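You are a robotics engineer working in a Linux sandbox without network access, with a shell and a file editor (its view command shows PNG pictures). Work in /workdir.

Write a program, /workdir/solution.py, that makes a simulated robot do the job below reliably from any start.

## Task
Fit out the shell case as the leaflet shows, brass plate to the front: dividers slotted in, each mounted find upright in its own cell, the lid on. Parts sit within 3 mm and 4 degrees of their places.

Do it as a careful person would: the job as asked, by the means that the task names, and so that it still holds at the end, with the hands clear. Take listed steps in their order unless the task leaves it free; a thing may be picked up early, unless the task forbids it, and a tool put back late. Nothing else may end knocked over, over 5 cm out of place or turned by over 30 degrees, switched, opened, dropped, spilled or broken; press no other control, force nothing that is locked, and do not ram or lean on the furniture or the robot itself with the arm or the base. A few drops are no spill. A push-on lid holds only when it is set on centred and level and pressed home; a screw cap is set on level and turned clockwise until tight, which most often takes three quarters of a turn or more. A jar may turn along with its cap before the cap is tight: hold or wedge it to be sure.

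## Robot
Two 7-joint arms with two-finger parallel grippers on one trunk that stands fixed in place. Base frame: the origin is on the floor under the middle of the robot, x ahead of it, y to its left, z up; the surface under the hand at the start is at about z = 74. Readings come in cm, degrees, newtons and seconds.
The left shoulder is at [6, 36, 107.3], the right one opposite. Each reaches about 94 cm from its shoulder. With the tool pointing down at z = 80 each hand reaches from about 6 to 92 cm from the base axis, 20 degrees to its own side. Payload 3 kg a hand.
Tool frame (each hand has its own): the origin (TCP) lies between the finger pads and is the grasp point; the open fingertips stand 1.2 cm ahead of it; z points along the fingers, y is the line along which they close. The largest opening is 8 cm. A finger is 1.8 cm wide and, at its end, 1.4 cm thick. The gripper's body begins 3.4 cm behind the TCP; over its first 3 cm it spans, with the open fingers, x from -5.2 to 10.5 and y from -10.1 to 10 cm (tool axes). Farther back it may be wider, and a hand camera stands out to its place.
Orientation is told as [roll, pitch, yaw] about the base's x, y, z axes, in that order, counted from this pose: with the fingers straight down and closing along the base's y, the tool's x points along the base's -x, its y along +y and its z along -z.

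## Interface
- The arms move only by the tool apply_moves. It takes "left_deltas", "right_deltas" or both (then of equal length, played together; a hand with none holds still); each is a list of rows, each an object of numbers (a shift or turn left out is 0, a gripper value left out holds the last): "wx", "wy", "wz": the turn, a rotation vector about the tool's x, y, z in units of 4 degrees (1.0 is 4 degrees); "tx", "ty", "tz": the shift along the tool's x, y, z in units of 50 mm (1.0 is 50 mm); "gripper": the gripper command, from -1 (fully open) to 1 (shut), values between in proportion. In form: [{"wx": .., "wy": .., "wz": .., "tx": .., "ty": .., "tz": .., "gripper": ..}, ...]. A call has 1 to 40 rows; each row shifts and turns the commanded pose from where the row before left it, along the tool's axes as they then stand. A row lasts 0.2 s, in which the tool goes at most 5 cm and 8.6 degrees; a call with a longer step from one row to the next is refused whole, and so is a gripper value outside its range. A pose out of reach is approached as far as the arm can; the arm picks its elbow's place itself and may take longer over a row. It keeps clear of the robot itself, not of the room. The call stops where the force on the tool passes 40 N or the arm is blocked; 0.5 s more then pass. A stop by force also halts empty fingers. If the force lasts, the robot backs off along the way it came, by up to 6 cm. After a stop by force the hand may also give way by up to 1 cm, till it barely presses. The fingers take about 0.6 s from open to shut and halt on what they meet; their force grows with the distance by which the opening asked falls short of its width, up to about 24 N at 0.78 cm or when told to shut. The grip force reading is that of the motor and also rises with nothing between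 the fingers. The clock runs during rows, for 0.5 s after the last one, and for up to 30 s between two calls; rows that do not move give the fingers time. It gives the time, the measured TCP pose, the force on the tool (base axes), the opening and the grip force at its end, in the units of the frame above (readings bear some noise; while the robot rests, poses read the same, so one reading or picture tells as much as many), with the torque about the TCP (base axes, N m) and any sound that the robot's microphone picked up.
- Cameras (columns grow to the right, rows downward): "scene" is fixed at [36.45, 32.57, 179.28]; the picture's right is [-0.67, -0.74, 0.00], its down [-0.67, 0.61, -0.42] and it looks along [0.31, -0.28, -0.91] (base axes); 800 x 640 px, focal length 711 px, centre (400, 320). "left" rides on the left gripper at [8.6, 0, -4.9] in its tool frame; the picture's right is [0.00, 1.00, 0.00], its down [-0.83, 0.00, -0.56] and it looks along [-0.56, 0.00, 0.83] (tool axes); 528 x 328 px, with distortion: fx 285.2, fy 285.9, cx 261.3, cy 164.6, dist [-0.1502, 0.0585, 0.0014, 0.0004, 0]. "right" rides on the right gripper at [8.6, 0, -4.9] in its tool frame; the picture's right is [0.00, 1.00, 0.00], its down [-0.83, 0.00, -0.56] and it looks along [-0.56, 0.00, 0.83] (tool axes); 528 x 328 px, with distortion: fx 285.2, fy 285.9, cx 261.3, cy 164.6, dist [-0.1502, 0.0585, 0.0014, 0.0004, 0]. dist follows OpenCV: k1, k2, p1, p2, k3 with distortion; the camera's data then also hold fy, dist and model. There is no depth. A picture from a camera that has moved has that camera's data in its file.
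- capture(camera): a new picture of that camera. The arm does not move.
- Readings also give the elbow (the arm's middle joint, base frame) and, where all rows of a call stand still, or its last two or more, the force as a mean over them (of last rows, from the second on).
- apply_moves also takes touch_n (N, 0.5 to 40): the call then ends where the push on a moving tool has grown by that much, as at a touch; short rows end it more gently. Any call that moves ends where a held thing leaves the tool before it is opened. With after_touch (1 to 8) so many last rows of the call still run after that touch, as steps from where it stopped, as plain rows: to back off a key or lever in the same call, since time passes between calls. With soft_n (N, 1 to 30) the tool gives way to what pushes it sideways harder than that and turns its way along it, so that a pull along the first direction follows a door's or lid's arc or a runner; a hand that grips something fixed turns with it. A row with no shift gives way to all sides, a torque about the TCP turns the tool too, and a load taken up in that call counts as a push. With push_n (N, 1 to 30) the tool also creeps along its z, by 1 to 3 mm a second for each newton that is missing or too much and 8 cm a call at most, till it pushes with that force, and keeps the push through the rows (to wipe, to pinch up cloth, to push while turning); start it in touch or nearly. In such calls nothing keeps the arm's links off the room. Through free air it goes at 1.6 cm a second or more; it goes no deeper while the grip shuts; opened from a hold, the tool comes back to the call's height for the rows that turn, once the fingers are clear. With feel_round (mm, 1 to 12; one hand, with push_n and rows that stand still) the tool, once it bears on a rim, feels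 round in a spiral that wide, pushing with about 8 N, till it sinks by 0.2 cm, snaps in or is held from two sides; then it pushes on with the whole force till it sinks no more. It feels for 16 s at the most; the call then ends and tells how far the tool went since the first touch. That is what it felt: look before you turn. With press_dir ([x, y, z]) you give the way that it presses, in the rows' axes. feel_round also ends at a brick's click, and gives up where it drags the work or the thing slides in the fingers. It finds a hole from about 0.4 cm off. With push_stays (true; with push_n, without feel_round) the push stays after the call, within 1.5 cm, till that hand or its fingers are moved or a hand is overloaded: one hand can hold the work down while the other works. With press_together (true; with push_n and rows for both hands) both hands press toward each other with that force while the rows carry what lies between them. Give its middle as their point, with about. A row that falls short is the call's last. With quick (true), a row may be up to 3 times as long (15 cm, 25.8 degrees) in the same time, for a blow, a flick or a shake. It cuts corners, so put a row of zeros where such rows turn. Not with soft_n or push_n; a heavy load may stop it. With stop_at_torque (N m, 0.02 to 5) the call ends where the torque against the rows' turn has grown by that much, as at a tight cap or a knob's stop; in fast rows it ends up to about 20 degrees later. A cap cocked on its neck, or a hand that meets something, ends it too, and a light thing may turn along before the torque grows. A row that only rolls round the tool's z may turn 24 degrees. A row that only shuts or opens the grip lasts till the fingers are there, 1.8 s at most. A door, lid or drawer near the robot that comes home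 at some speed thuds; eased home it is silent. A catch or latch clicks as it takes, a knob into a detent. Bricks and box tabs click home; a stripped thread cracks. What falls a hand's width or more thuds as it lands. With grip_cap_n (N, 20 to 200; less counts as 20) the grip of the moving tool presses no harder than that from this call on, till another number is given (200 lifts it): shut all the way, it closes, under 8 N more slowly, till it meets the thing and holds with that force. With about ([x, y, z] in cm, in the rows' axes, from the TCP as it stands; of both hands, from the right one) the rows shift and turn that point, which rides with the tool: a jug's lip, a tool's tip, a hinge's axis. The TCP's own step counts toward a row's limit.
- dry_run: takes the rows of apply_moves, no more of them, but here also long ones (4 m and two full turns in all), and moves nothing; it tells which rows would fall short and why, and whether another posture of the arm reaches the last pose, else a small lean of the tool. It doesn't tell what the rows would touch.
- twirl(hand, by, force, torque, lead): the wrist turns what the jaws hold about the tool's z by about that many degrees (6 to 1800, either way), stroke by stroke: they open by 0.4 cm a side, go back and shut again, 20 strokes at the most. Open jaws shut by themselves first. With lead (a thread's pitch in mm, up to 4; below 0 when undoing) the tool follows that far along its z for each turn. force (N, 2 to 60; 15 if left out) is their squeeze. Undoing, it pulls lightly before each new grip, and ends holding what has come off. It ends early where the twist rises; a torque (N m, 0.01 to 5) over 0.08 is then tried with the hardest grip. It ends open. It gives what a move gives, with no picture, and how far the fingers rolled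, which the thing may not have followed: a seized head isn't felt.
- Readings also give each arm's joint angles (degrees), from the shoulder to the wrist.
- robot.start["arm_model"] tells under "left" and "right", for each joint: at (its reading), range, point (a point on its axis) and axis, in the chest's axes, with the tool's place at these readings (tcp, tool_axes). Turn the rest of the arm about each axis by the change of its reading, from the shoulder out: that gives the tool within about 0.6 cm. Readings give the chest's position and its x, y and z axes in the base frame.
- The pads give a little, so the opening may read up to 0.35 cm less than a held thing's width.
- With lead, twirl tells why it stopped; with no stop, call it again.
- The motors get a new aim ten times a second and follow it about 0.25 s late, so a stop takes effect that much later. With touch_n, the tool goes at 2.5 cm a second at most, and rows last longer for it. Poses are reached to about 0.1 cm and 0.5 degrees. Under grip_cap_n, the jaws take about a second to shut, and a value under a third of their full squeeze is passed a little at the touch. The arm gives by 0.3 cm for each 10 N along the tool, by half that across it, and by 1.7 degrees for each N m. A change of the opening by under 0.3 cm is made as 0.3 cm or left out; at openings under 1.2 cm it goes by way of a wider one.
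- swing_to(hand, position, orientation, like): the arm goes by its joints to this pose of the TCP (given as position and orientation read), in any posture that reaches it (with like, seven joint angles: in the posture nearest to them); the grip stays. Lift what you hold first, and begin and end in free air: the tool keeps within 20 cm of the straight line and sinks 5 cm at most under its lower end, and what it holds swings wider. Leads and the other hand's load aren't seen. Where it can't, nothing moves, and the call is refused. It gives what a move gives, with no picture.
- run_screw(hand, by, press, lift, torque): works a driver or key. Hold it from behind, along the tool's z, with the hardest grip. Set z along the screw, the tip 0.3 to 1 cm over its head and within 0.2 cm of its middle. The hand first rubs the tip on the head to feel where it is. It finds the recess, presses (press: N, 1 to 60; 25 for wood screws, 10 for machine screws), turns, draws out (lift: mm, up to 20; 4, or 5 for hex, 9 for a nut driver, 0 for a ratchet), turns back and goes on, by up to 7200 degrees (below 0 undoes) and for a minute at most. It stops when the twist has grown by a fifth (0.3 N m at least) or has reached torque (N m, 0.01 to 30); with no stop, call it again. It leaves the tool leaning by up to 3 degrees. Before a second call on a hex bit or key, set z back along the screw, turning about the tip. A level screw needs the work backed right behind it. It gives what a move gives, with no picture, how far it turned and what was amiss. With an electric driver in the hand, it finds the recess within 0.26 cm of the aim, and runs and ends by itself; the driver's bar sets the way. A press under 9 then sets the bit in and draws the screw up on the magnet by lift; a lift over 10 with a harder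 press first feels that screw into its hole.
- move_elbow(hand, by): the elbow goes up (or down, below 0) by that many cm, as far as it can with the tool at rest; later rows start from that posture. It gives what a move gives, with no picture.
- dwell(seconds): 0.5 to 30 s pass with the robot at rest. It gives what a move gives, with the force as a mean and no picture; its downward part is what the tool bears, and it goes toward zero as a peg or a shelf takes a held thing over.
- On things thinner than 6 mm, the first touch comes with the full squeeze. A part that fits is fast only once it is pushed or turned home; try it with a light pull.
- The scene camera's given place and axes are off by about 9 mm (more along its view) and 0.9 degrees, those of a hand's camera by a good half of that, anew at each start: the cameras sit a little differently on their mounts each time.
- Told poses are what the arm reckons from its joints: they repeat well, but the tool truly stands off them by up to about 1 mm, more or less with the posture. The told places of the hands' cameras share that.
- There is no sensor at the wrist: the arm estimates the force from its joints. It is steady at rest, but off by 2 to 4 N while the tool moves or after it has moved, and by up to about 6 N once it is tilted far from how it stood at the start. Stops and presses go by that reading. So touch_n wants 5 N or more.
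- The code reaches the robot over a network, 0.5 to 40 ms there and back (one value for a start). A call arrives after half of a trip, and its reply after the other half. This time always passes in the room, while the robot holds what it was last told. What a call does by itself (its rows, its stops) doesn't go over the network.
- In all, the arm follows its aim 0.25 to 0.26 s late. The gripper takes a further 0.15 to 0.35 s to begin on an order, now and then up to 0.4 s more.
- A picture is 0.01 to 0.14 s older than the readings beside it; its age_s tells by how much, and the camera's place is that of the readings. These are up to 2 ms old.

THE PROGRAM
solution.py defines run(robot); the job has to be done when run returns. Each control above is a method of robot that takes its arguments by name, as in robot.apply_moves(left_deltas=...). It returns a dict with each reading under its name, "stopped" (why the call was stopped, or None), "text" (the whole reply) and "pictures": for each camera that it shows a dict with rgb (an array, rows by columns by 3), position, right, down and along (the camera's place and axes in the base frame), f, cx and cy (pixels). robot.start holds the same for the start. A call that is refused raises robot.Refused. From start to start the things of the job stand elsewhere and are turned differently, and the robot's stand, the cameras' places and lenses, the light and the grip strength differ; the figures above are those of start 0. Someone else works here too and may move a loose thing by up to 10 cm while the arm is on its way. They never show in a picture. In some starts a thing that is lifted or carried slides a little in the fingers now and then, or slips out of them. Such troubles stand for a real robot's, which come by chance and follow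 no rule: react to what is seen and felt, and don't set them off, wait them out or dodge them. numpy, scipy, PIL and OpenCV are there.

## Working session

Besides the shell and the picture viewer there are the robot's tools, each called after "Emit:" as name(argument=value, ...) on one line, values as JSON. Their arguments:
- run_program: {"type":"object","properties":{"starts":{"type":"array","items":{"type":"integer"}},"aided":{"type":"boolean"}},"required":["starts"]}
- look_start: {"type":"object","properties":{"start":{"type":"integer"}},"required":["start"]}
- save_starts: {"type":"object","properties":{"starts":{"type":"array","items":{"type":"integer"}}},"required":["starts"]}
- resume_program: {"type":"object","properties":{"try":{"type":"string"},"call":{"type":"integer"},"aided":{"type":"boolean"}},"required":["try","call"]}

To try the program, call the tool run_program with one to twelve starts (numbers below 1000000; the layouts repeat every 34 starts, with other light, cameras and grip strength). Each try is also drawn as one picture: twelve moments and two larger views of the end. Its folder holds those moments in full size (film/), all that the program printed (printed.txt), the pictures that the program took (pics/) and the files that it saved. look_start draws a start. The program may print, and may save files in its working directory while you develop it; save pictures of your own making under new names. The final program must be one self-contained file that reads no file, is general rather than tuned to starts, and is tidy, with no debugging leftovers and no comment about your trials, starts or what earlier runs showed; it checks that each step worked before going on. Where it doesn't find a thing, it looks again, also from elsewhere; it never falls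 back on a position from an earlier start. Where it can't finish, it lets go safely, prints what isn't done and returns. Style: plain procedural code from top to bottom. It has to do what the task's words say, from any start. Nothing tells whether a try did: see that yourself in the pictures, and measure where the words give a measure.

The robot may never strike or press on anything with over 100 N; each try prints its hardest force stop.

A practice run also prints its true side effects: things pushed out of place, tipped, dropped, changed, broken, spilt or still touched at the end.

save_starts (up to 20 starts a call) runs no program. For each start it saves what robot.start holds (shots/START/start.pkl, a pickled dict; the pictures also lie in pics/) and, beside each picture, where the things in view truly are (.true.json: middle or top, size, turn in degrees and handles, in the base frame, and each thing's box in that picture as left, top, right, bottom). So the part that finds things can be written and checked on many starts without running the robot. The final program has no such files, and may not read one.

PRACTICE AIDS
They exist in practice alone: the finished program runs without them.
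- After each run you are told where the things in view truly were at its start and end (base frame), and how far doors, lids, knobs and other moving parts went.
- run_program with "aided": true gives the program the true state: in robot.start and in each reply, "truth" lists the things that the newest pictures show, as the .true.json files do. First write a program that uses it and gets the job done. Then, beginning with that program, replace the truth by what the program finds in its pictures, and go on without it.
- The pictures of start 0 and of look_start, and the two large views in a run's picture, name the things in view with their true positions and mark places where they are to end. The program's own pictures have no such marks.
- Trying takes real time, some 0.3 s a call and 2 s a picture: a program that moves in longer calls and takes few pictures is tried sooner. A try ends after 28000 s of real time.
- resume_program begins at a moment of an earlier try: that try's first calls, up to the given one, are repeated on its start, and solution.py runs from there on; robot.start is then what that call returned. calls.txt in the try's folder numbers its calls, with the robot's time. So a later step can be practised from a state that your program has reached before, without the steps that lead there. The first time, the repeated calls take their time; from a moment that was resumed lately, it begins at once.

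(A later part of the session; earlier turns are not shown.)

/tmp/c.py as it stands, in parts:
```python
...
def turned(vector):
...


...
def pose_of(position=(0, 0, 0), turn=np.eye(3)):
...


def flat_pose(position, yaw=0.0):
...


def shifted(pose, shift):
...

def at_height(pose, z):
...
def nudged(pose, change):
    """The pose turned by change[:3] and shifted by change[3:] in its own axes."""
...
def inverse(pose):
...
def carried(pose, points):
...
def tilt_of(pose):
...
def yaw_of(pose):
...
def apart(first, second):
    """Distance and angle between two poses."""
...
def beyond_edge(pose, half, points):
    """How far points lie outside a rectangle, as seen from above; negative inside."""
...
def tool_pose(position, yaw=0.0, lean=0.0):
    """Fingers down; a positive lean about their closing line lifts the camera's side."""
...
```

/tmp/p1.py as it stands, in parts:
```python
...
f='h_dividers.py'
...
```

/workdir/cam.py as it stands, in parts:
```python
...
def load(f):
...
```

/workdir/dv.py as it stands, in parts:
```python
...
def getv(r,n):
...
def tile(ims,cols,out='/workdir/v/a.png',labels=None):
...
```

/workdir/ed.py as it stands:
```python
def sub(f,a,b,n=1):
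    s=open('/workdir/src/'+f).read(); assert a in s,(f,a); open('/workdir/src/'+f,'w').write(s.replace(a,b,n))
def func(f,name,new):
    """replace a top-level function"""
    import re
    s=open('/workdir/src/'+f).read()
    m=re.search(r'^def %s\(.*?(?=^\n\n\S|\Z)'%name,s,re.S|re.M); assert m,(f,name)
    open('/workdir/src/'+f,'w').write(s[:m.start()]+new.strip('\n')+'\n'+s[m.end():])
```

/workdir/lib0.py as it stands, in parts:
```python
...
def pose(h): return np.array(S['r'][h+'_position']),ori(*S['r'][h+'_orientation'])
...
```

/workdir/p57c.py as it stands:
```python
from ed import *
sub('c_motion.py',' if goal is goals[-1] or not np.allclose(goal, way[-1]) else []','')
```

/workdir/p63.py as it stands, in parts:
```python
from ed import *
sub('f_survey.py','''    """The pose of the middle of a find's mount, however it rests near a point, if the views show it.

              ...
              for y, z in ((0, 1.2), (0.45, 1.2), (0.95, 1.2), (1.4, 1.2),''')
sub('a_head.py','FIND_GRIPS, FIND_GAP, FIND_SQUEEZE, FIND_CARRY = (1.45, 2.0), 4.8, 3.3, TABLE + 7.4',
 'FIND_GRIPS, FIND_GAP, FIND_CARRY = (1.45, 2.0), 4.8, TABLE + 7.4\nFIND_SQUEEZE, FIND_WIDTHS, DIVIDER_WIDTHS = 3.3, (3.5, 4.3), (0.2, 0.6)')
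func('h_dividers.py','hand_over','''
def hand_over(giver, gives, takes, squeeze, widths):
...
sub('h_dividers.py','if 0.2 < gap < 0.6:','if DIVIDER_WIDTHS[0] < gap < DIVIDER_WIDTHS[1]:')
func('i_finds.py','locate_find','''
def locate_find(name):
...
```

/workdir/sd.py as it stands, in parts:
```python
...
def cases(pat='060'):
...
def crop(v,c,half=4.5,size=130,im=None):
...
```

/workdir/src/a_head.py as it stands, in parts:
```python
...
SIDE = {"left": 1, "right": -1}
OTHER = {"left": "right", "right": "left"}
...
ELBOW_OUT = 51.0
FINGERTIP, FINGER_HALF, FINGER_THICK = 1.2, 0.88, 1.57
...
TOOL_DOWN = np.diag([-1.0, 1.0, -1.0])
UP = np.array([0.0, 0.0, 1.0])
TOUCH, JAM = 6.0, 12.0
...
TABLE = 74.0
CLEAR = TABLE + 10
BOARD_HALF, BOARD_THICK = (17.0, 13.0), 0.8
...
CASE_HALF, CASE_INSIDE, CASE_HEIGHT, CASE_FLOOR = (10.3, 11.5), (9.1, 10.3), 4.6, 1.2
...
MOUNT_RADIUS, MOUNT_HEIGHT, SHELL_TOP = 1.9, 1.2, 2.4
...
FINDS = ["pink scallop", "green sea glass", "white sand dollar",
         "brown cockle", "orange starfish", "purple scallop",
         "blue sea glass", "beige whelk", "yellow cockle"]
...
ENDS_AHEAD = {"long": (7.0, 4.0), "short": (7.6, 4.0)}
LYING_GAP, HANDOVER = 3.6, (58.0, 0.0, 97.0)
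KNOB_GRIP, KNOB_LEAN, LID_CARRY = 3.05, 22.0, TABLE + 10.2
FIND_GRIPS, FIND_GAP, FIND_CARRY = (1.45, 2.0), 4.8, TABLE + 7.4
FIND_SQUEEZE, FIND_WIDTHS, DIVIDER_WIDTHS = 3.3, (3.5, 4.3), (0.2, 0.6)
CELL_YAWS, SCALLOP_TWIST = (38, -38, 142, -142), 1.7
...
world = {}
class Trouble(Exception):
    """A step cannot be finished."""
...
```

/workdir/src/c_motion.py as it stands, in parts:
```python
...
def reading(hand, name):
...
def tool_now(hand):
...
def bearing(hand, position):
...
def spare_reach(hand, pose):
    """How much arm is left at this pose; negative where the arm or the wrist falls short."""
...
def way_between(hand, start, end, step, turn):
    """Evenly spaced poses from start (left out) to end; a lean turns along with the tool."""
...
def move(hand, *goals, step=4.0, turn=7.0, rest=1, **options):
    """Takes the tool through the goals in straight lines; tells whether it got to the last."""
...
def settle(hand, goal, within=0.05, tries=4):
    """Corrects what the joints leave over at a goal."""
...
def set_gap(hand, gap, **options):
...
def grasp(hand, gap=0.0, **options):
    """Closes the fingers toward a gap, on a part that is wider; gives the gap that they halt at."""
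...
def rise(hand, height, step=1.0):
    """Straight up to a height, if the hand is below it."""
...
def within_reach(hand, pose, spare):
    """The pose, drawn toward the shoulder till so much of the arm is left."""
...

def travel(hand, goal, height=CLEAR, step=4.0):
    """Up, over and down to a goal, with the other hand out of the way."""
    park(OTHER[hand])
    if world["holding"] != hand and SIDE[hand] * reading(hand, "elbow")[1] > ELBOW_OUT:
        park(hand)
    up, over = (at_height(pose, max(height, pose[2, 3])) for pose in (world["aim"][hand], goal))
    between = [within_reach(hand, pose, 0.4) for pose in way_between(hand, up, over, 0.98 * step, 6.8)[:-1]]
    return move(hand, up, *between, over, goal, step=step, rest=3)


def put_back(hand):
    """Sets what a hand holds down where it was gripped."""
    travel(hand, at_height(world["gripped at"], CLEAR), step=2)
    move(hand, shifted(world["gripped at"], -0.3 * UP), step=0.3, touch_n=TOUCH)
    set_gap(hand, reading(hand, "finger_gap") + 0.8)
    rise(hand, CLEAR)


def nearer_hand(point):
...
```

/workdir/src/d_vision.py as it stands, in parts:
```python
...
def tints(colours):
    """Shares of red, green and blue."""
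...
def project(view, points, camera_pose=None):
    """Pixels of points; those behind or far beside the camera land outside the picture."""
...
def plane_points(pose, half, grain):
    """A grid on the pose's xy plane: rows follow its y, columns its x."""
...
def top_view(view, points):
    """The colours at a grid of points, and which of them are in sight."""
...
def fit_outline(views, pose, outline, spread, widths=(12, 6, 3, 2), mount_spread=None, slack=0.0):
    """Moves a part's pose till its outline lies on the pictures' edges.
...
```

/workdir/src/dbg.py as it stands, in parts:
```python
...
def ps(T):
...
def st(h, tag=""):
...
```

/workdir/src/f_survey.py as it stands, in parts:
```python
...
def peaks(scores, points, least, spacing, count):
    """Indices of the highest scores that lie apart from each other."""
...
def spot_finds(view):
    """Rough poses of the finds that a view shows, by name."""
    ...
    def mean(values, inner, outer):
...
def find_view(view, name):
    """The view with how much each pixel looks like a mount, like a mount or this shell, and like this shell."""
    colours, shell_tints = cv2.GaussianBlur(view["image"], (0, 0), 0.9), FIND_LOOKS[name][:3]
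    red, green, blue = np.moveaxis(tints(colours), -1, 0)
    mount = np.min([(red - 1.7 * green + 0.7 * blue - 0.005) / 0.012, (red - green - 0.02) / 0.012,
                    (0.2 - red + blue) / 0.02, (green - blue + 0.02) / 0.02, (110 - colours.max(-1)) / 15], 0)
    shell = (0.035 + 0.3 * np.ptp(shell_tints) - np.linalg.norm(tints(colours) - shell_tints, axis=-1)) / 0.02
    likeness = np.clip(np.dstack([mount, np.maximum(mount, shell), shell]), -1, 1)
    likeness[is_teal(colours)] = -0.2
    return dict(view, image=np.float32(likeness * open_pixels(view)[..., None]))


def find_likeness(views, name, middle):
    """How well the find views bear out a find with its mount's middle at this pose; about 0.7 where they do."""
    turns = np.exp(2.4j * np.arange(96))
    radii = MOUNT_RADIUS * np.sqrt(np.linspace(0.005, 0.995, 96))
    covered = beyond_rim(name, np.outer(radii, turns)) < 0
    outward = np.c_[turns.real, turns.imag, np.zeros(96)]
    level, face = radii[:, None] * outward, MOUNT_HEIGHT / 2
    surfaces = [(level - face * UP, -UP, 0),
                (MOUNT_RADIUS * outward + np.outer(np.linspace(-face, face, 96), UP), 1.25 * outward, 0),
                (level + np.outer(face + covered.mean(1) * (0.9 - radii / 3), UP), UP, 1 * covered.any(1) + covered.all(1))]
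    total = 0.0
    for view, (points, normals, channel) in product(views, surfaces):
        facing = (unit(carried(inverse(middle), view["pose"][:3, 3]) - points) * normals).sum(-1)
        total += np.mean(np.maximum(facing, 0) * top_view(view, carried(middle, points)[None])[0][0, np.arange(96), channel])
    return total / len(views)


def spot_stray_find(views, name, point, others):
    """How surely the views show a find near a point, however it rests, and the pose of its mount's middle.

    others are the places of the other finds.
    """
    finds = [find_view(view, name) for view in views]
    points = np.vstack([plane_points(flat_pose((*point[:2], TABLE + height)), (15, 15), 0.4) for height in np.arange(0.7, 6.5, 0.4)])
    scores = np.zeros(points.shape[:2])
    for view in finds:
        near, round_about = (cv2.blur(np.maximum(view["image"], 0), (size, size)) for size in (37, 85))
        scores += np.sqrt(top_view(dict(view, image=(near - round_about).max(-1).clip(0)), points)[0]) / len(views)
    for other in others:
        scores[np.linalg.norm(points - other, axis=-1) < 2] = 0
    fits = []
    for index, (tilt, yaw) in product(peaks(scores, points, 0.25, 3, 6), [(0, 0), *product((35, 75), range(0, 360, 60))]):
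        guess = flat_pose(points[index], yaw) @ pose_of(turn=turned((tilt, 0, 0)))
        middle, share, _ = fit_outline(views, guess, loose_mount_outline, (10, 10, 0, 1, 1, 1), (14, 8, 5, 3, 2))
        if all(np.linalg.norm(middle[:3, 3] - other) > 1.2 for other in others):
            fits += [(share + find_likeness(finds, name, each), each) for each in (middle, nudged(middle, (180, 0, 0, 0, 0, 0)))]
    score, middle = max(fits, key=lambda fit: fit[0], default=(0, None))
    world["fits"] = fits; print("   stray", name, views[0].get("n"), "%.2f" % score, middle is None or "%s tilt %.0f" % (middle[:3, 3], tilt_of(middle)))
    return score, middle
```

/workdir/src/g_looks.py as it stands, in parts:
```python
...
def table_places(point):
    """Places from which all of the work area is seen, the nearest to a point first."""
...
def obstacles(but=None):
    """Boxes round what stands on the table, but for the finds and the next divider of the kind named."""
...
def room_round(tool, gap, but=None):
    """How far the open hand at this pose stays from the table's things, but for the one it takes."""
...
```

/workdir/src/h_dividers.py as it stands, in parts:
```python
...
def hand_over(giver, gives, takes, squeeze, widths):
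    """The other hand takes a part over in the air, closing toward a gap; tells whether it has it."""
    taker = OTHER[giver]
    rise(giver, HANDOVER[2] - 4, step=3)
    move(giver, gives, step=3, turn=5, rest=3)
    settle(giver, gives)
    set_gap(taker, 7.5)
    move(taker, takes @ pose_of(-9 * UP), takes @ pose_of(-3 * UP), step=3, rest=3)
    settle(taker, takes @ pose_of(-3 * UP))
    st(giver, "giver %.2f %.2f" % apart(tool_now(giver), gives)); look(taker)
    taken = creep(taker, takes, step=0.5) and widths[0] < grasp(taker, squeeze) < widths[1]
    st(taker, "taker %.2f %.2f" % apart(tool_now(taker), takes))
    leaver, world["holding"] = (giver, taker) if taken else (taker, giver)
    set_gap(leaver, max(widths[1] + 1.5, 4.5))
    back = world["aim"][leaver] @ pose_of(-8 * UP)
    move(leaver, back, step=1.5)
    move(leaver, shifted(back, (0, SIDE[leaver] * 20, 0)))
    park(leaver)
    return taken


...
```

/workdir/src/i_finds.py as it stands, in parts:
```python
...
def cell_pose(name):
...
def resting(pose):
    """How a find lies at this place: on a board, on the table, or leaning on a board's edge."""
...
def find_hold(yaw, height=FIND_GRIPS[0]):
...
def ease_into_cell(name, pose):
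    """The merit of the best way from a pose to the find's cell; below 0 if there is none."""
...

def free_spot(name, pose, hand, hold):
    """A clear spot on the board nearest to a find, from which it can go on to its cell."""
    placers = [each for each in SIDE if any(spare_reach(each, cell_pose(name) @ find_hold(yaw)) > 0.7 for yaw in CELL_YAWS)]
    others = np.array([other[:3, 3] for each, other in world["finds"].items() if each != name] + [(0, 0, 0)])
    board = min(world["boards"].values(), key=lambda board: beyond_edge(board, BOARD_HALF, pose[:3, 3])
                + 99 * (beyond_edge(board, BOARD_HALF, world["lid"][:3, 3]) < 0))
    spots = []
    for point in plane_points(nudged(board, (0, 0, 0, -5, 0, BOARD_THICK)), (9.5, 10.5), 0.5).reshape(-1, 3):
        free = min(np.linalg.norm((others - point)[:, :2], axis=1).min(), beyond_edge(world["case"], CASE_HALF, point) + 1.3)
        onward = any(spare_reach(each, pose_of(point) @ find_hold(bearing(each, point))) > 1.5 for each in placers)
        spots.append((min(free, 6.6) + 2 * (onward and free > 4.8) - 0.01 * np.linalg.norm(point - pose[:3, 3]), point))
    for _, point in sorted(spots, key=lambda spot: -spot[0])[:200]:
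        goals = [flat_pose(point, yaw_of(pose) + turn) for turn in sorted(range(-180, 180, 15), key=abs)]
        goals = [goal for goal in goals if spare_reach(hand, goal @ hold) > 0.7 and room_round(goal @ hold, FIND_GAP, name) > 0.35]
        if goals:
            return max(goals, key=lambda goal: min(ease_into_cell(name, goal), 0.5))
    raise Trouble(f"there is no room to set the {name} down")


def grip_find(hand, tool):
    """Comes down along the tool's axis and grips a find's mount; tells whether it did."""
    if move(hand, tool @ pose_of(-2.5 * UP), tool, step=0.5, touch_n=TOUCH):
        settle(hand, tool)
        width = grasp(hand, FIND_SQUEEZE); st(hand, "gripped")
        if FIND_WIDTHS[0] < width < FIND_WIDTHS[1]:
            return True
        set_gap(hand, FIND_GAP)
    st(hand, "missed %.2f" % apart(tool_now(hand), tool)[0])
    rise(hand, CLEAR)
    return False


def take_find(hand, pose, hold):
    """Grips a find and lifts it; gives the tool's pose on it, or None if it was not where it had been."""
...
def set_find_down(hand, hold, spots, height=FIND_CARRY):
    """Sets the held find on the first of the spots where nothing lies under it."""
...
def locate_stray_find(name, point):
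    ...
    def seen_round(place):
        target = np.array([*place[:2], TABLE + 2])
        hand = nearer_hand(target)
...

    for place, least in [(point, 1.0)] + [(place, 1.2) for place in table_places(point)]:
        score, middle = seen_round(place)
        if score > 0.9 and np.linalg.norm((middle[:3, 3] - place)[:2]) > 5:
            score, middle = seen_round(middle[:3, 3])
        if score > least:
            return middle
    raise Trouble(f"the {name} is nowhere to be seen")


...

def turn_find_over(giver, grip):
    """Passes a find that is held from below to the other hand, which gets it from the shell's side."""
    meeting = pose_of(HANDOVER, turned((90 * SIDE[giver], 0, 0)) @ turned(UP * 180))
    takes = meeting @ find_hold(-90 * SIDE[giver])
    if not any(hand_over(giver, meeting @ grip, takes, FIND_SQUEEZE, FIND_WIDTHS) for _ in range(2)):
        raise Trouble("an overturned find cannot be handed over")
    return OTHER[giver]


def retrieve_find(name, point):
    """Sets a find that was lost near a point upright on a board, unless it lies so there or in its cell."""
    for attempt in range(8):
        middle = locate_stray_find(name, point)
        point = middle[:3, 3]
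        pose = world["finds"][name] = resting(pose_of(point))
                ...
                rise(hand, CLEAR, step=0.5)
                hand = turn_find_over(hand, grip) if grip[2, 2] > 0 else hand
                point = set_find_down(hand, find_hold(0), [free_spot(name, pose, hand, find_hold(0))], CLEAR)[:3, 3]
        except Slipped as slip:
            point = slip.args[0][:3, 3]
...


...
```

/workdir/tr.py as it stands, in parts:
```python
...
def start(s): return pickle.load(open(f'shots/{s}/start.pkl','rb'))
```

```bash
cd /workdir && cp -r src src_bak_061 && cat > p.py <<'E'
from ed import *
func('c_motion.py','park','''
def swing(hand, goal):
    """Goes to a pose high in the air by the joints, in the posture nearest to the one that the arm began with."""
    robot, told = world["robot"], inverse(world["skew"][hand]) @ goal @ inverse(world["offset"][hand])
    angles = Rotation.from_matrix(told[:3, :3] @ TOOL_DOWN).as_euler("xyz", degrees=True)
    rise(hand, CLEAR + 10, step=3)
    try:
        world["reply"] = robot.swing_to(hand=hand, position=told[:3, 3].tolist(), orientation=angles.tolist(),
                                        like=robot.start[f"{hand}_joint angles"])
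        world["aim"][hand] = tool_now(hand)
        if world["reply"]["stopped"]: print("EVENT swing", hand, world["reply"]["stopped"])
    except robot.Refused as refusal:
        print("EVENT refused", hand, ps(tool_now(hand)), refusal)
        move(hand, goal)


def park(hand):
    """Takes a hand out of the way."""
    goal = tool_pose((42.0, SIDE[hand] * 40.0, 100.0))
    if apart(world["aim"][hand], goal)[0] > 2:
        swing(hand, goal)
''')
func('c_motion.py','travel','''
def travel(hand, goal, height=CLEAR, step=4.0):
    """Up, over and down to a goal, with the other hand out of the way; an arm that gets stuck starts afresh."""
    park(OTHER[hand])
    if world["holding"] != hand and SIDE[hand] * reading(hand, "elbow")[1] > ELBOW_OUT:
        park(hand)
    for attempt in range(2):
        if attempt:
            print("EVENT travel short", hand, "%.1f %.1f" % apart(tool_now(hand), goal), reading(hand, "joint angles"), ps(goal))
            swing(hand, tool_pose((HANDOVER[0], SIDE[hand] * 20.0, HANDOVER[2])))
        up, over = (at_height(pose, max(height, pose[2, 3])) for pose in (world["aim"][hand], goal))
        between = [within_reach(hand, pose, 0.4) for pose in way_between(hand, up, over, 0.98 * step, 6.8)[:-1]]
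        if move(hand, up, *between, over, goal, step=step, rest=3):
            return True
        if np.less(apart(tool_now(hand), goal), (3, 10)).all():
            break
    return False
''')
sub('a_head.py','(58.0, 0.0, 97.0)','(58.0, 0.0, 100.0)')
sub('h_dividers.py','(0, SIDE[leaver] * 20, 0)','(0, SIDE[leaver] * 8, 0)')
func('i_finds.py','free_spot','''
def free_spot(name, pose, hand, hold):
    """A clear spot on the board nearest to a find, from which it can go on to its cell."""
    placers = [each for each in SIDE if any(spare_reach(each, cell_pose(name) @ find_hold(yaw)) > 0.7 for yaw in CELL_YAWS)]
    others = np.array([other[:3, 3] for each, other in world["finds"].items() if each != name] + [(0, 0, 0)])
    board = min(world["boards"].values(), key=lambda board: beyond_edge(board, BOARD_HALF, pose[:3, 3])
                + 99 * (beyond_edge(board, BOARD_HALF, world["lid"][:3, 3]) < 0))
    spots = []
    for point in plane_points(nudged(board, (0, 0, 0, -5, 0, BOARD_THICK)), (9.5, 10.5), 0.5).reshape(-1, 3):
        free = min(np.linalg.norm((others - point)[:, :2], axis=1).min(), beyond_edge(world["case"], CASE_HALF, point) + 1.3)
        onward = any(spare_reach(each, pose_of(point) @ find_hold(bearing(each, point))) > 1.5 for each in placers)
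        spots.append((min(free, 6.6) + 2 * (onward and free > 4.8) - 0.01 * np.linalg.norm(point - pose[:3, 3]), free, point))
    for _, free, point in sorted(spots, key=lambda spot: -spot[0]):
        goals = [flat_pose(point, yaw_of(pose) + turn) for turn in sorted(range(-180, 180, 15), key=abs) if free > 4.2]
        goals = [goal for goal in goals if spare_reach(hand, goal @ hold) > 0.7 and room_round(goal @ hold, FIND_GAP, name) > 0.35]
        if goals:
            return max(goals, key=lambda goal: min(ease_into_cell(name, goal), 0.5))
    raise Trouble(f"there is no room to set the {name} down")
''')
func('i_finds.py','grip_find','''
def grip_find(hand, tool):
    """Comes down along the tool's axis and grips a find's mount; tells whether it did."""
    if move(hand, tool @ pose_of(-2.5 * UP), tool, step=0.5, touch_n=TOUCH):
        settle(hand, tool)
    if apart(tool_now(hand), tool)[0] < 0.25:
        width = grasp(hand, FIND_SQUEEZE); st(hand, "gripped")
        if FIND_WIDTHS[0] < width < FIND_WIDTHS[1]:
            return True
        set_gap(hand, FIND_GAP)
    st(hand, "missed %.2f" % apart(tool_now(hand), tool)[0])
    rise(hand, CLEAR)
    return False
''')
func('i_finds.py','turn_find_over','''
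def turn_find_over(giver, grip):
    """Passes a find that is held from below to the other hand; gives that hand and its hold from the shell's side."""
    taker, hold = OTHER[giver], tool_pose(UP * (MOUNT_HEIGHT / 2 - 0.05), 0, FIND_LEAN) @ pose_of(-FINGERTIP * UP)
    meeting = pose_of(HANDOVER, turned((90 * SIDE[giver], 0, 0)) @ turned(UP * 180))
    takes = meeting @ flat_pose((0, 0, 0), 90 * SIDE[giver]) @ hold
    swing(giver, meeting @ grip)
    for _ in range(2):
        swing(taker, takes @ pose_of(-12 * UP))
        if hand_over(giver, meeting @ grip, takes, FIND_SQUEEZE, FIND_WIDTHS):
            swing(taker, tool_pose((HANDOVER[0], SIDE[taker] * 20.0, HANDOVER[2])))
            return taker, hold
    raise Trouble("an overturned find cannot be handed over")
''')
sub('i_finds.py','''                hand = turn_find_over(hand, grip) if grip[2, 2] > 0 else hand
                point = set_find_down(hand, find_hold(0), [free_spot(name, pose, hand, find_hold(0))], CLEAR)[:3, 3]
''','''                hand, hold = turn_find_over(hand, grip) if grip[2, 2] > 0 else (hand, grip)
                point = set_find_down(hand, hold, [free_spot(name, pose, hand, hold)], CLEAR)[:3, 3]
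''')
sub('a_head.py','FIND_SQUEEZE, FIND_WIDTHS, DIVIDER_WIDTHS = 3.3, (3.5, 4.3), (0.2, 0.6)','FIND_SQUEEZE, FIND_WIDTHS, DIVIDER_WIDTHS, FIND_LEAN = 3.3, (3.5, 4.3), (0.2, 0.6), 22.0')
E
PYTHONPATH=. python3 p.py && grep -n "def set_find_down" -A 14 src/i_finds.py
```

```text
141:def set_find_down(hand, hold, spots, height=FIND_CARRY):
142-    """Sets the held find on the first of the spots where nothing lies under it."""
143-    for spot in spots:
144-        rise(hand, height)
145-        travel(hand, at_height(spot @ hold, height), height, step=3)
146-        move(hand, shifted(spot @ hold, -0.2 * UP), step=0.3, touch_n=TOUCH)
147-        st(hand, "set down")
148-        if (tool_now(hand) - spot @ hold)[2, 3] < 0.7:
149-            break
150-    set_gap(hand, FIND_GAP)
151-    rise(hand, CLEAR)
152-    return spot
153-
154-
155-def locate_stray_find(name, point):
```

```bash
cd /workdir && cat > p.py <<'E'
from ed import *
sub('i_finds.py','else (hand, grip)','else (hand, find_hold(0))')
sub('c_motion.py','''        if move(hand, up, *between, over, goal, step=step, rest=3):
            return True
        if np.less(apart(tool_now(hand), goal), (3, 10)).all():
            break
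    return False
''','''        move(hand, up, *between, over, goal, step=step, rest=3)
        if np.less(apart(tool_now(hand), goal), (3, 10)).all():
            return True
    return False
''')
sub('i_finds.py','''        travel(hand, at_height(spot @ hold, height), height, step=3)
        move(hand, shifted(spot @ hold, -0.2 * UP)''','''        if not travel(hand, at_height(spot @ hold, height), height, step=3):
            raise Trouble("the arm does not get to the board")
        move(hand, shifted(spot @ hold, -0.2 * UP)''')
E
PYTHONPATH=. python3 p.py
cat > t63.py <<'E'
from sd import *
import time,io,contextlib
H={'scallop':1.0,'glass':0.8,'dollar':0.9,'cockle':1.1,'starfish':1.0,'whelk':1.3}
C=[(c,3) for c in cases('060')]+[(c,4) for c in cases('061')]
seen=set(); out=[]
for i,((r,name,n,pt_,c,t),nv) in enumerate(C):
    key=(r,name,tuple(np.round(c)))
    if key in seen or np.linalg.norm(c[:2]-pt_[:2])>12 or c[2]<74: continue
    seen.add(key)
    if len(sys.argv)>1 and not any(a in name for a in sys.argv[1:]): continue
    views=[getv(r,n+k) for k in range(nv)]; t0=time.time()
    others=[np.array(T['centre'])-UP*0.4*np.cos(np.radians(T['tilt'])) for T in world['truth'] if T['name'][8:] in FINDS and T['name'][8:]!=name]
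    for v in views: v['screens']=obstacles()
    with contextlib.redirect_stdout(io.StringIO()): spot_stray_find(views,name,pt_,others)
    B=sorted(world['fits'],key=lambda b:-b[0]); dt=time.time()-t0
    if not B: print(i,name,'none'); continue
    b=B[0]; o=[x for x in B if apart(x[1],b[1])[0]>2]; f=[x for x in B if x[1][:3,2]@b[1][:3,2]<-0.3 and apart(x[1],b[1])[0]<2]
    out.append((r,name,n,nv,c,t,B))
    e=carried(b[1],UP*(H[name.split()[-1]]-0.6))-c
    print('%3d %s %-17s t%3d | %.2f t%3.0f'%(i,r[-3:],name,t,b[0],tilt_of(b[1])),'e%.1f'%np.linalg.norm(e),'BAD' if abs(t-tilt_of(b[1]))>25 or np.linalg.norm(e)>.8 else '','| other',*['%.2f'%x[0] for x in o[:1]],'flip',*['%.2f'%x[0] for x in f[:1]])
pickle.dump(out,open('strayfits.pkl','wb'))
E
time python3 t63.py
```

```text
  1 123 purple scallop    t165 | 1.71 t159 e0.1  | other 0.85 flip 0.71
  2 123 yellow cockle     t160 | 1.15 t142 e0.3  | other 0.70 flip 0.50
  3 123 orange starfish   t151 | 1.29 t168 e0.4  | other 0.88 flip 0.73
  4 123 beige whelk       t 60 | 1.09 t 63 e0.2  | other 0.98 flip 0.93
  5 123 brown cockle      t160 | 1.38 t155 e0.1  | other 0.90 flip 1.12
  6 123 blue sea glass    t  0 | 1.66 t 10 e0.1  | other 0.94 flip 0.95
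  7 131 white sand dollar t164 | 1.79 t159 e0.2  | other 0.44 flip 0.70
  9 131 yellow cockle     t153 | 1.34 t147 e0.1  | other 1.17 flip 0.65
 10 131 green sea glass   t  0 | 1.51 t  7 e0.1  | other 0.94 flip 0.69
 11 131 orange starfish   t149 | 1.60 t144 e0.1  | other 0.77 flip 1.11
 12 131 pink scallop      t  0 | 1.71 t  3 e0.1  | other 1.09 flip -0.01
 13 131 blue sea glass    t  0 | 1.67 t 12 e0.1  | other 1.20 flip 0.95
 14 135 purple scallop    t  0 | 1.68 t 12 e0.1  | other 0.90 flip 0.18
 15 135 yellow cockle     t160 | 1.42 t155 e0.1  | other 0.78 flip 1.06
 16 135 orange starfish   t  0 | 1.47 t  5 e0.2  | other 0.83 flip 0.22
 17 135 beige whelk       t  0 | 1.66 t  9 e0.0  | other 0.92 flip 1.23
 18 135 brown cockle      t 37 | 1.37 t 39 e0.1  | other 0.83 flip 0.59
 19 135 blue sea glass    t 27 | 0.79 t  8 e1.1 BAD | other 0.63 flip 0.67
 20 136 purple scallop    t 92 | 0.79 t146 e16.6 BAD | other 0.77 flip 0.34
 21 136 yellow cockle     t  0 | 1.51 t  7 e0.1  | other 0.78 flip 0.23
 22 136 green sea glass   t175 | 1.49 t169 e0.2  | other 0.82 flip 1.18
 23 136 orange starfish   t108 | 1.12 t109 e0.2  | other 0.62 flip 0.81
 24 137 white sand dollar t  0 | 1.39 t  5 e0.1  | other 0.45 flip 0.07
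 25 137 green sea glass   t 89 | 0.91 t175 e10.9 BAD | other 0.90 flip 0.59
 26 137 orange starfish   t151 | 1.75 t145 e0.1  | other 0.72 flip 1.39
 27 137 blue sea glass    t 39 | 1.22 t 42 e0.2  | other 0.89 flip 0.61
 28 138 white sand dollar t163 | 1.45 t159 e0.1  | other 0.76 flip 0.47
 29 138 purple scallop    t115 | 1.58 t112 e0.1  | other 1.05 flip 0.87
 30 138 yellow cockle     t  0 | 1.61 t 12 e0.1  | other 0.89 flip 0.33
 31 138 green sea glass   t180 | 1.26 t165 e0.4  | other 0.77 flip 0.93
 33 138 brown cockle      t  0 | 1.40 t  7 e0.1  | other 1.06 flip 0.61
 34 135 white sand dollar t163 | 1.36 t161 e0.1  | other 0.56 flip 0.75
 37 135 white sand dollar t 56 | 1.08 t 55 e0.1  | other 0.61 flip 0.33
 38 135 purple scallop    t165 | 1.26 t163 e0.1  | other 0.70 flip 0.65
 39 135 purple scallop    t147 | 1.75 t145 e0.1  | other 0.61 flip 0.70
 51 135 yellow cockle     t  0 | 1.43 t  4 e0.1  | other 0.49 flip 0.36
 63 135 orange starfish   t149 | 1.28 t150 e0.1  | other 0.74 flip 0.80
 64 135 orange starfish   t 92 | 0.92 t 90 e0.1  | other 0.66 flip 0.83
 76 135 beige whelk       t167 | 1.53 t 18 e1.4 BAD | other 0.67 flip 1.51
 77 135 beige whelk       t  0 | 1.73 t  7 e0.1  | other 0.74 flip 1.23
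 79 135 blue sea glass    t  0 | 1.57 t  6 e0.1  | other 0.43 flip 0.92
 80 135 pink scallop      t153 | 1.39 t151 e0.1  | other 0.64 flip 1.37
 86 136 white sand dollar t144 | 1.69 t140 e0.1  | other 0.62 flip 0.78
 88 136 white sand dollar t  0 | 1.19 t  6 e0.1  | other 0.47 flip 0.08
 89 136 purple scallop    t  0 | 1.39 t  6 e0.1  | other 0.68 flip 0.08
101 136 green sea glass   t  0 | 1.36 t  8 e0.0  | other 0.67 flip 0.62
102 136 orange starfish   t  0 | 1.41 t  7 e0.1  | other 0.63 flip 0.28
103 136 orange starfish   t  0 | 1.56 t  6 e0.1  | other 0.67 flip 0.39
104 136 beige whelk       t145 | 1.52 t 40 e1.4 BAD | other 0.76 flip 1.50
105 136 beige whelk       t150 | 1.52 t 33 e1.4 BAD | other 0.69 flip 1.52
112 136 brown cockle      t160 | 1.59 t154 e0.1  | other 0.84 flip 1.24
114 136 brown cockle      t  0 | 0.97 t 75 e7.4 BAD | other 0.96 flip 0.59
129 136 blue sea glass    t 21 | 1.26 t 24 e0.1  | other 0.71 flip 0.64
130 136 pink scallop      t113 | 1.21 t110 e0.1  | other 0.99 flip 1.20
131 139 white sand dollar t  0 | 1.10 t  8 e0.2  | other 0.52 flip 0.07
133 139 purple scallop    t131 | 1.08 t125 e0.1  | other 0.48 flip 0.75
134 139 yellow cockle     t134 | 0.95 t130 e0.1  | other 0.53 flip 0.93
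139 139 orange starfish   t  0 | 1.46 t  6 e0.1  | other 0.55 flip 0.29
140 139 beige whelk       t  0 | 1.66 t  7 e0.1  | other 0.85 flip 1.18
141 139 pink scallop      t168 | 1.17 t169 e0.1  | other 0.88 flip 1.01
149 139 brown cockle      t160 | 1.21 t170 e0.1  | other 0.83 flip 0.82
150 139 blue sea glass    t  0 | 1.51 t  6 e0.1  | other 0.82 flip 0.86
152 139 green sea glass   t160 | 0.97 t162 e0.1  | other 0.81 flip 0.66
153 140 beige whelk       t  0 | 1.51 t  8 e0.2  | other 0.66 flip 1.12
154 140 beige whelk       t  0 | 1.63 t  6 e0.2  | other 0.62 flip 1.16
155 140 white sand dollar t  0 | 0.72 t  9 e0.1  | other 0.37 flip -0.11
166 140 purple scallop    t  0 | 1.33 t  5 e0.1  | other 0.57 flip -0.03
167 140 purple scallop    t  0 | 1.41 t  7 e0.1  | other 0.50 flip 0.20
168 140 yellow cockle     t 17 | 1.15 t 11 e0.3  | other 0.60 flip 0.09
169 140 yellow cockle     t  0 | 1.46 t  4 e0.1  | other 0.51 flip 0.29
170 140 green sea glass   t  0 | 0.93 t  9 e0.1  | other 0.47 flip 0.29
181 140 orange starfish   t  0 | 1.55 t  5 e0.1  | other 0.70 flip 0.43
194 140 brown cockle      t160 | 1.68 t156 e0.1  | other 0.62 flip 1.65
196 140 brown cockle      t164 | 1.33 t160 e0.1  | other 0.66 flip 1.11
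198 140 brown cockle      t152 | 1.01 t164 e2.8 BAD | other 0.90 flip 0.94
200 140 blue sea glass    t  0 | 1.61 t  7 e0.1  | other 0.12 flip 0.92
201 140 pink scallop      t  0 | 1.05 t 62 e0.5 BAD | other 0.79 flip -0.09
real	5m26.565s
user	5m9.163s
sys	0m1.747s
```

```bash
cd /workdir && cat > t66.py <<'E'
from sd import *
out=pickle.load(open('strayfits.pkl','rb'))
ims=[];lab=[]
for r,name,n,nv,c,t,B in out:
    f=[x for x in B if x[1][:3,2]@B[0][1][:3,2]<-0.3 and apart(x[1],B[0][1])[0]<2]
    if nv==4 and f and B[0][0]-f[0][0]<0.1:
        vs=[getv(r,n+k) for k in range(nv)]
        ims.append(np.hstack([crop(v,c,3.5,130) for v in vs]+[crop(v,c,3.5,130,((find_view(v,name)['image']+1)*127).astype(np.uint8)[:,:,::-1].copy()) for v in vs])); lab.append('%s t%d'%(name,t))
tile(ims,1,labels=lab)
E
python3 t66.py
```

```text
(no output)
```

View /workdir/v/a.png

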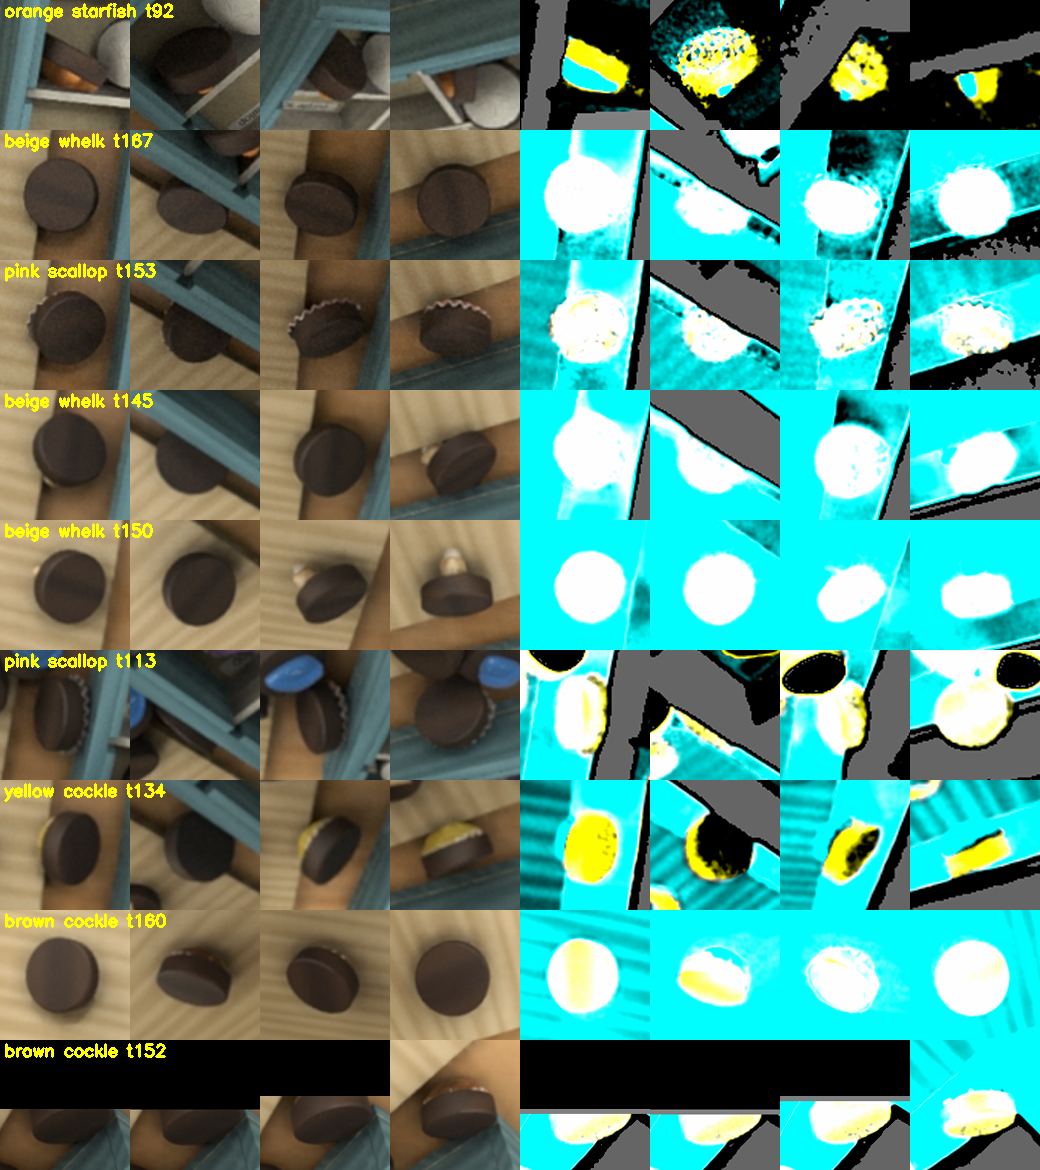

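```bash
cd /workdir && cat > p.py <<'E'
from ed import *
sub('f_survey.py','np.dstack([mount, np.maximum(mount, shell), shell])','np.dstack([mount, np.maximum(mount, shell), np.minimum(-mount, shell)])')
sub('f_survey.py','1 * covered.any(1) + covered.all(1))]','1 * covered.any(1) + (covered.mean(1) > 0.6))]')
E
PYTHONPATH=. python3 p.py; cat > t67.py <<'E'
from sd import *
H={'scallop':1.0,'glass':0.8,'dollar':0.9,'cockle':1.1,'starfish':1.0,'whelk':1.3}
out=pickle.load(open('strayfits.pkl','rb'))
for r,name,n,nv,c,t,B in out:
    views=[getv(r,n+k) for k in range(nv)]
    for v in views: v['screens']=obstacles()
    finds=[find_view(v,name) for v in views]
    N=[]
    for s,m in B[:30]:
        sh=fit_outline(views,m,loose_mount_outline,(1e-3,)*6,(2,))[1]
        N.append((sh+find_likeness(finds,name,m),m))
    B=sorted(N,key=lambda b:-b[0])
    b=B[0]; o=[x for x in B if apart(x[1],b[1])[0]>2]; f=[x for x in B if x[1][:3,2]@b[1][:3,2]<-0.3 and apart(x[1],b[1])[0]<2]
    e=carried(b[1],UP*(H[name.split()[-1]]-0.6))-c
    bad=abs(t-tilt_of(b[1]))>25 or np.linalg.norm(e)>.8
    if bad or b[0]<1.1 or (f and b[0]-f[0][0]<0.2) or 'whelk' in name or 'brown' in name:
        print('%s %3d %-17s t%3d | %.2f t%3.0f'%(r[-3:],n,name,t,b[0],tilt_of(b[1])),'e%.1f'%np.linalg.norm(e),'BAD' if bad else '','| other',*['%.2f'%x[0] for x in o[:1]],'flip',*['%.2f'%x[0] for x in f[:1]])
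E
time python3 t67.py
```

```text
123  89 beige whelk       t 60 | 1.09 t 63 e0.2  | other 0.96 flip 0.93
123  96 brown cockle      t160 | 1.38 t155 e0.1  | other 0.90 flip 0.36
135  90 beige whelk       t  0 | 1.61 t  9 e0.0  | other 0.92 flip 1.23
135  97 brown cockle      t 37 | 1.25 t 39 e0.1  | other 0.68 flip 0.59
135 103 blue sea glass    t 27 | 0.67 t  8 e1.1 BAD | other 0.57 flip 0.65
136  64 purple scallop    t 92 | 0.80 t171 e16.7 BAD | other 0.77 flip
137  72 green sea glass   t 89 | 0.94 t175 e10.9 BAD | other 0.90 flip
138  92 brown cockle      t  0 | 1.04 t 89 e14.8 BAD | other 1.01 flip 0.74
135  75 white sand dollar t 56 | 0.95 t 55 e0.1  | other 0.61 flip 0.21
135 195 orange starfish   t 92 | 0.95 t 90 e0.1  | other 0.63 flip 0.79
135 245 beige whelk       t167 | 1.51 t164 e0.0  | other 0.65 flip 1.37
135 250 beige whelk       t  0 | 1.69 t  7 e0.1  | other 0.71 flip 1.23
136 156 beige whelk       t145 | 1.50 t140 e0.1  | other 0.79 flip 1.40
136 160 beige whelk       t150 | 1.52 t147 e0.1  | other 0.69 flip 1.43
136 191 brown cockle      t160 | 1.60 t154 e0.1  | other 0.64 flip 0.67
136 200 brown cockle      t  0 | 0.72 t 96 e8.1 BAD | other 0.64 flip 0.59
139  84 yellow cockle     t134 | 0.95 t131 e0.1  | other 0.50 flip 0.87
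139 117 beige whelk       t  0 | 1.64 t  7 e0.2  | other 0.74 flip 1.18
139 160 brown cockle      t160 | 1.21 t170 e0.1  | other 0.83 flip 0.33
139 181 green sea glass   t160 | 0.97 t162 e0.1  | other 0.82 flip 0.53
140  29 beige whelk       t  0 | 1.50 t  8 e0.2  | other 0.65 flip 1.12
140  33 beige whelk       t  0 | 1.60 t  6 e0.2  | other 0.66 flip 1.16
140  81 white sand dollar t  0 | 0.71 t  9 e0.1  | other 0.44 flip
140 153 green sea glass   t  0 | 0.96 t  9 e0.1  | other 0.48 flip
140 259 brown cockle      t160 | 1.68 t156 e0.1  | other 0.57 flip 0.99
140 268 brown cockle      t164 | 1.32 t160 e0.1  | other 0.45 flip 0.58
140 277 brown cockle      t152 | 0.96 t164 e2.8 BAD | other 0.90 flip 0.34
140 298 pink scallop      t  0 | 0.87 t 28 e0.3 BAD | other 0.72 flip
real	0m37.740s
user	0m35.710s
sys	0m0.535s
```

```bash
cd /workdir && cat > t66.py <<'E'
from sd import *
out=pickle.load(open('strayfits.pkl','rb'))
ims=[];lab=[]
for r,name,n,nv,c,t,B in out:
    if (r[-3:],n) in (('138',92),('136',200),('135',97),('140',81),('140',298),('140',153),('135',75)):
        vs=[getv(r,n+k) for k in range(nv)]
        ims.append(np.hstack([crop(v,c,3.5,130) for v in vs]+[crop(v,c,3.5,130,((find_view(v,name)['image']+1)*127).astype(np.uint8)[:,:,::-1].copy()) for v in vs])); lab.append('%s t%d'%(name,t))
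        if 'brown' in name:
            for v in vs:
                p=project(v,c).round().astype(int); col=v['image'][p[1]-4:p[1]+5,p[0]-4:p[0]+5].reshape(-1,3); print(r[-3:],np.median(col,0),np.median(tints(col),0)*100)
tile(ims,1,labels=lab)
E
python3 t66.py
```

```text
135 [82.24 56.35 38.39] [45.63 32.27 22.43]
135 [120.49  85.53  61.21] [44.76 32.25 23.13]
135 [96.58 66.41 42.54] [46.26 32.28 21.42]
138 [93.58 66.49 45.34] [44.88 32.3  22.66]
138 [116.24  78.58  52.39] [46.26 32.08 21.78]
138 [110.32  76.56  51.39] [45.68 32.11 22.35]
136 [123.32  84.34  54.7 ] [46.32 32.2  21.49]
136 [104.66  74.3   50.87] [45.09 32.39 22.47]
136 [113.99  79.32  52.79] [45.8  32.27 21.97]
136 [125.39  85.34  55.66] [46.61 32.21 21.12]
```

View /workdir/v/a.png

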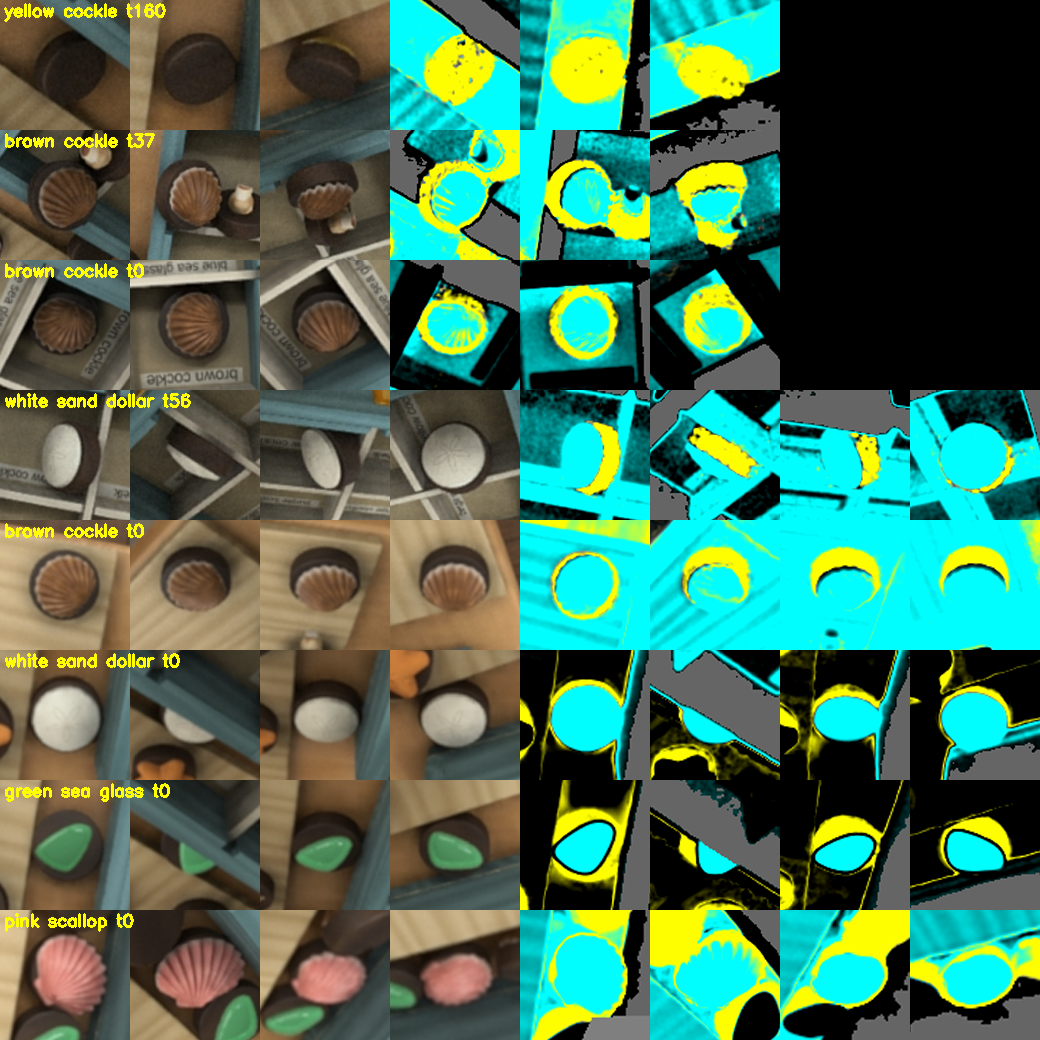

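```bash
cd /workdir && cat > p.py <<'E'
from ed import *
func('f_survey.py','spot_stray_find','''
def spot_stray_find(views, name, point, others):
    """How surely the views show a find near a point, however it rests, and the pose of its mount's middle.

    The first view is from above; others are the places of the other finds.
    """
    finds = [find_view(view, name) for view in views]
    points = np.vstack([plane_points(flat_pose((*point[:2], TABLE + height)), (15, 15), 0.4) for height in np.arange(0.7, 6.5, 0.4)])
    scores = np.zeros(points.shape[:2])
    for view in finds:
        near, round_about = (cv2.blur(np.maximum(view["image"], 0), (size, size)) for size in (37, 85))
        scores += np.sqrt(top_view(dict(view, image=(near - round_about).max(-1).clip(0)), points)[0]) / len(views)
    for other in others:
        scores[np.linalg.norm(points - other, axis=-1) < 2] = 0
    upright = [carried(resting(pose), UP * MOUNT_HEIGHT / 2) for each, pose in spot_finds(views[0]).items() if each == name]
    places, fits = upright + [points[index] for index in peaks(scores, points, 0.25, 3, 6)], []
    for place, (tilt, yaw) in product(places, [(0, 0), *product((35, 75), range(0, 360, 60))]):
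        guess = flat_pose(place, yaw) @ pose_of(turn=turned((tilt, 0, 0)))
        middle, share, _ = fit_outline(views, guess, loose_mount_outline, (10, 10, 0, 1, 1, 1), (14, 8, 5, 3, 2))
        if all(np.linalg.norm(middle[:3, 3] - other) > 1.2 for other in others):
            shell_seen = any(np.linalg.norm((middle[:3, 3] - each)[:2]) < 1 for each in upright)
            fits += [(share + find_likeness(finds, name, each) + 0.3 * shell_seen * max(each[2, 2], 0), each)
                     for each in (middle, nudged(middle, (180, 0, 0, 0, 0, 0)))]
    score, middle = max(fits, key=lambda fit: fit[0], default=(0, None))
    world["fits"] = fits; print("   stray", name, views[0].get("n"), "%.2f" % score, middle is None or "%s tilt %.0f" % (middle[:3, 3], tilt_of(middle)))
    return score, middle
''')
sub('i_finds.py','''    for place, least in [(point, 1.0)] + [(place, 1.2) for place in table_places(point)]:
        score, middle = seen_round(place)
        if score > 0.9 and np.linalg.norm((middle[:3, 3] - place)[:2]) > 5:
            score, middle = seen_round(middle[:3, 3])
        if score > least:
            return middle
    raise Trouble(f"the {name} is nowhere to be seen")
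''','''    best = (1.05, None)
    for place in [point, *table_places(point)]:
        score, middle = seen_round(place)
        if score > 0.85 and np.linalg.norm((middle[:3, 3] - place)[:2]) > 4:
            score, middle = seen_round(middle[:3, 3])
        if score > 0.85:
            best = max(best, (score + 0.2 * (np.linalg.norm((middle[:3, 3] - point)[:2]) < 12), middle), key=lambda fit: fit[0])
        if best[0] > 1.22:
            break
    if best[1] is None:
        raise Trouble(f"the {name} is nowhere to be seen")
    return best[1]
''')
E
PYTHONPATH=. python3 p.py; sed -i 's/^C=.*/C=[(c,4) for c in cases("061")]/' t63.py; time python3 t63.py | awk '{ if ($0 ~ /BAD/ || $0 ~ /t  0/ || $0 ~ /whelk/) print }'
```

```text
 17 135 yellow cockle     t  0 | 1.72 t  4 e0.1  | other 0.51 flip 0.36
 42 135 beige whelk       t167 | 1.51 t164 e0.0  | other 0.67 flip 1.38
 43 135 beige whelk       t  0 | 1.98 t  7 e0.1  | other 0.73 flip 1.23
 45 135 blue sea glass    t  0 | 1.85 t  6 e0.1  | other 0.43 flip 0.92
 54 136 white sand dollar t  0 | 1.49 t  6 e0.1  | other 0.47 flip 0.08
 55 136 purple scallop    t  0 | 1.68 t  6 e0.1  | other 0.66 flip 0.08
 67 136 green sea glass   t  0 | 1.66 t  8 e0.0  | other 0.67 flip 0.62
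 68 136 orange starfish   t  0 | 1.71 t  7 e0.1  | other 0.65 flip 0.28
 69 136 orange starfish   t  0 | 1.85 t  6 e0.1  | other 0.63 flip 0.39
 70 136 beige whelk       t145 | 1.50 t140 e0.1  | other 0.76 flip 1.39
 71 136 beige whelk       t150 | 1.52 t147 e0.1  | other 0.64 flip 1.43
 80 136 brown cockle      t  0 | 1.88 t  7 e0.1  | other 0.71 flip 0.63
 97 139 white sand dollar t  0 | 1.40 t  8 e0.2  | other 0.52 flip 0.07
100 139 yellow cockle     t134 | 0.51 t 42 e4.8 BAD | other 0.50 flip -0.34
105 139 orange starfish   t  0 | 1.76 t  6 e0.1  | other 0.55 flip 0.29
106 139 beige whelk       t  0 | 1.94 t  7 e0.2  | other 0.75 flip 1.18
116 139 blue sea glass    t  0 | 1.79 t  6 e0.1  | other 0.82 flip 0.86
119 140 beige whelk       t  0 | 1.85 t  7 e0.2  | other 0.66 flip 1.15
120 140 beige whelk       t  0 | 1.90 t  6 e0.2  | other 0.64 flip 1.16
121 140 white sand dollar t  0 | 1.04 t  6 e0.2  | other 0.37 flip -0.11
132 140 purple scallop    t  0 | 1.60 t  5 e0.1  | other 0.57 flip -0.03
133 140 purple scallop    t  0 | 1.67 t  7 e0.1  | other 0.50 flip 0.20
135 140 yellow cockle     t  0 | 1.74 t  4 e0.1  | other 0.46 flip 0.26
136 140 green sea glass   t  0 | 1.23 t  9 e0.1  | other 0.47 flip 0.29
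147 140 orange starfish   t  0 | 1.86 t  5 e0.1  | other 0.69 flip 0.45
164 140 brown cockle      t152 | 0.70 t 77 e15.1 BAD | other 0.66 flip -0.48
166 140 blue sea glass    t  0 | 1.89 t  7 e0.1  | other 0.31 flip 0.92
167 140 pink scallop      t  0 | 1.12 t 20 e0.4  | other 0.69 flip 0.10
real	4m19.325s
user	4m7.744s
sys	0m3.610s
```

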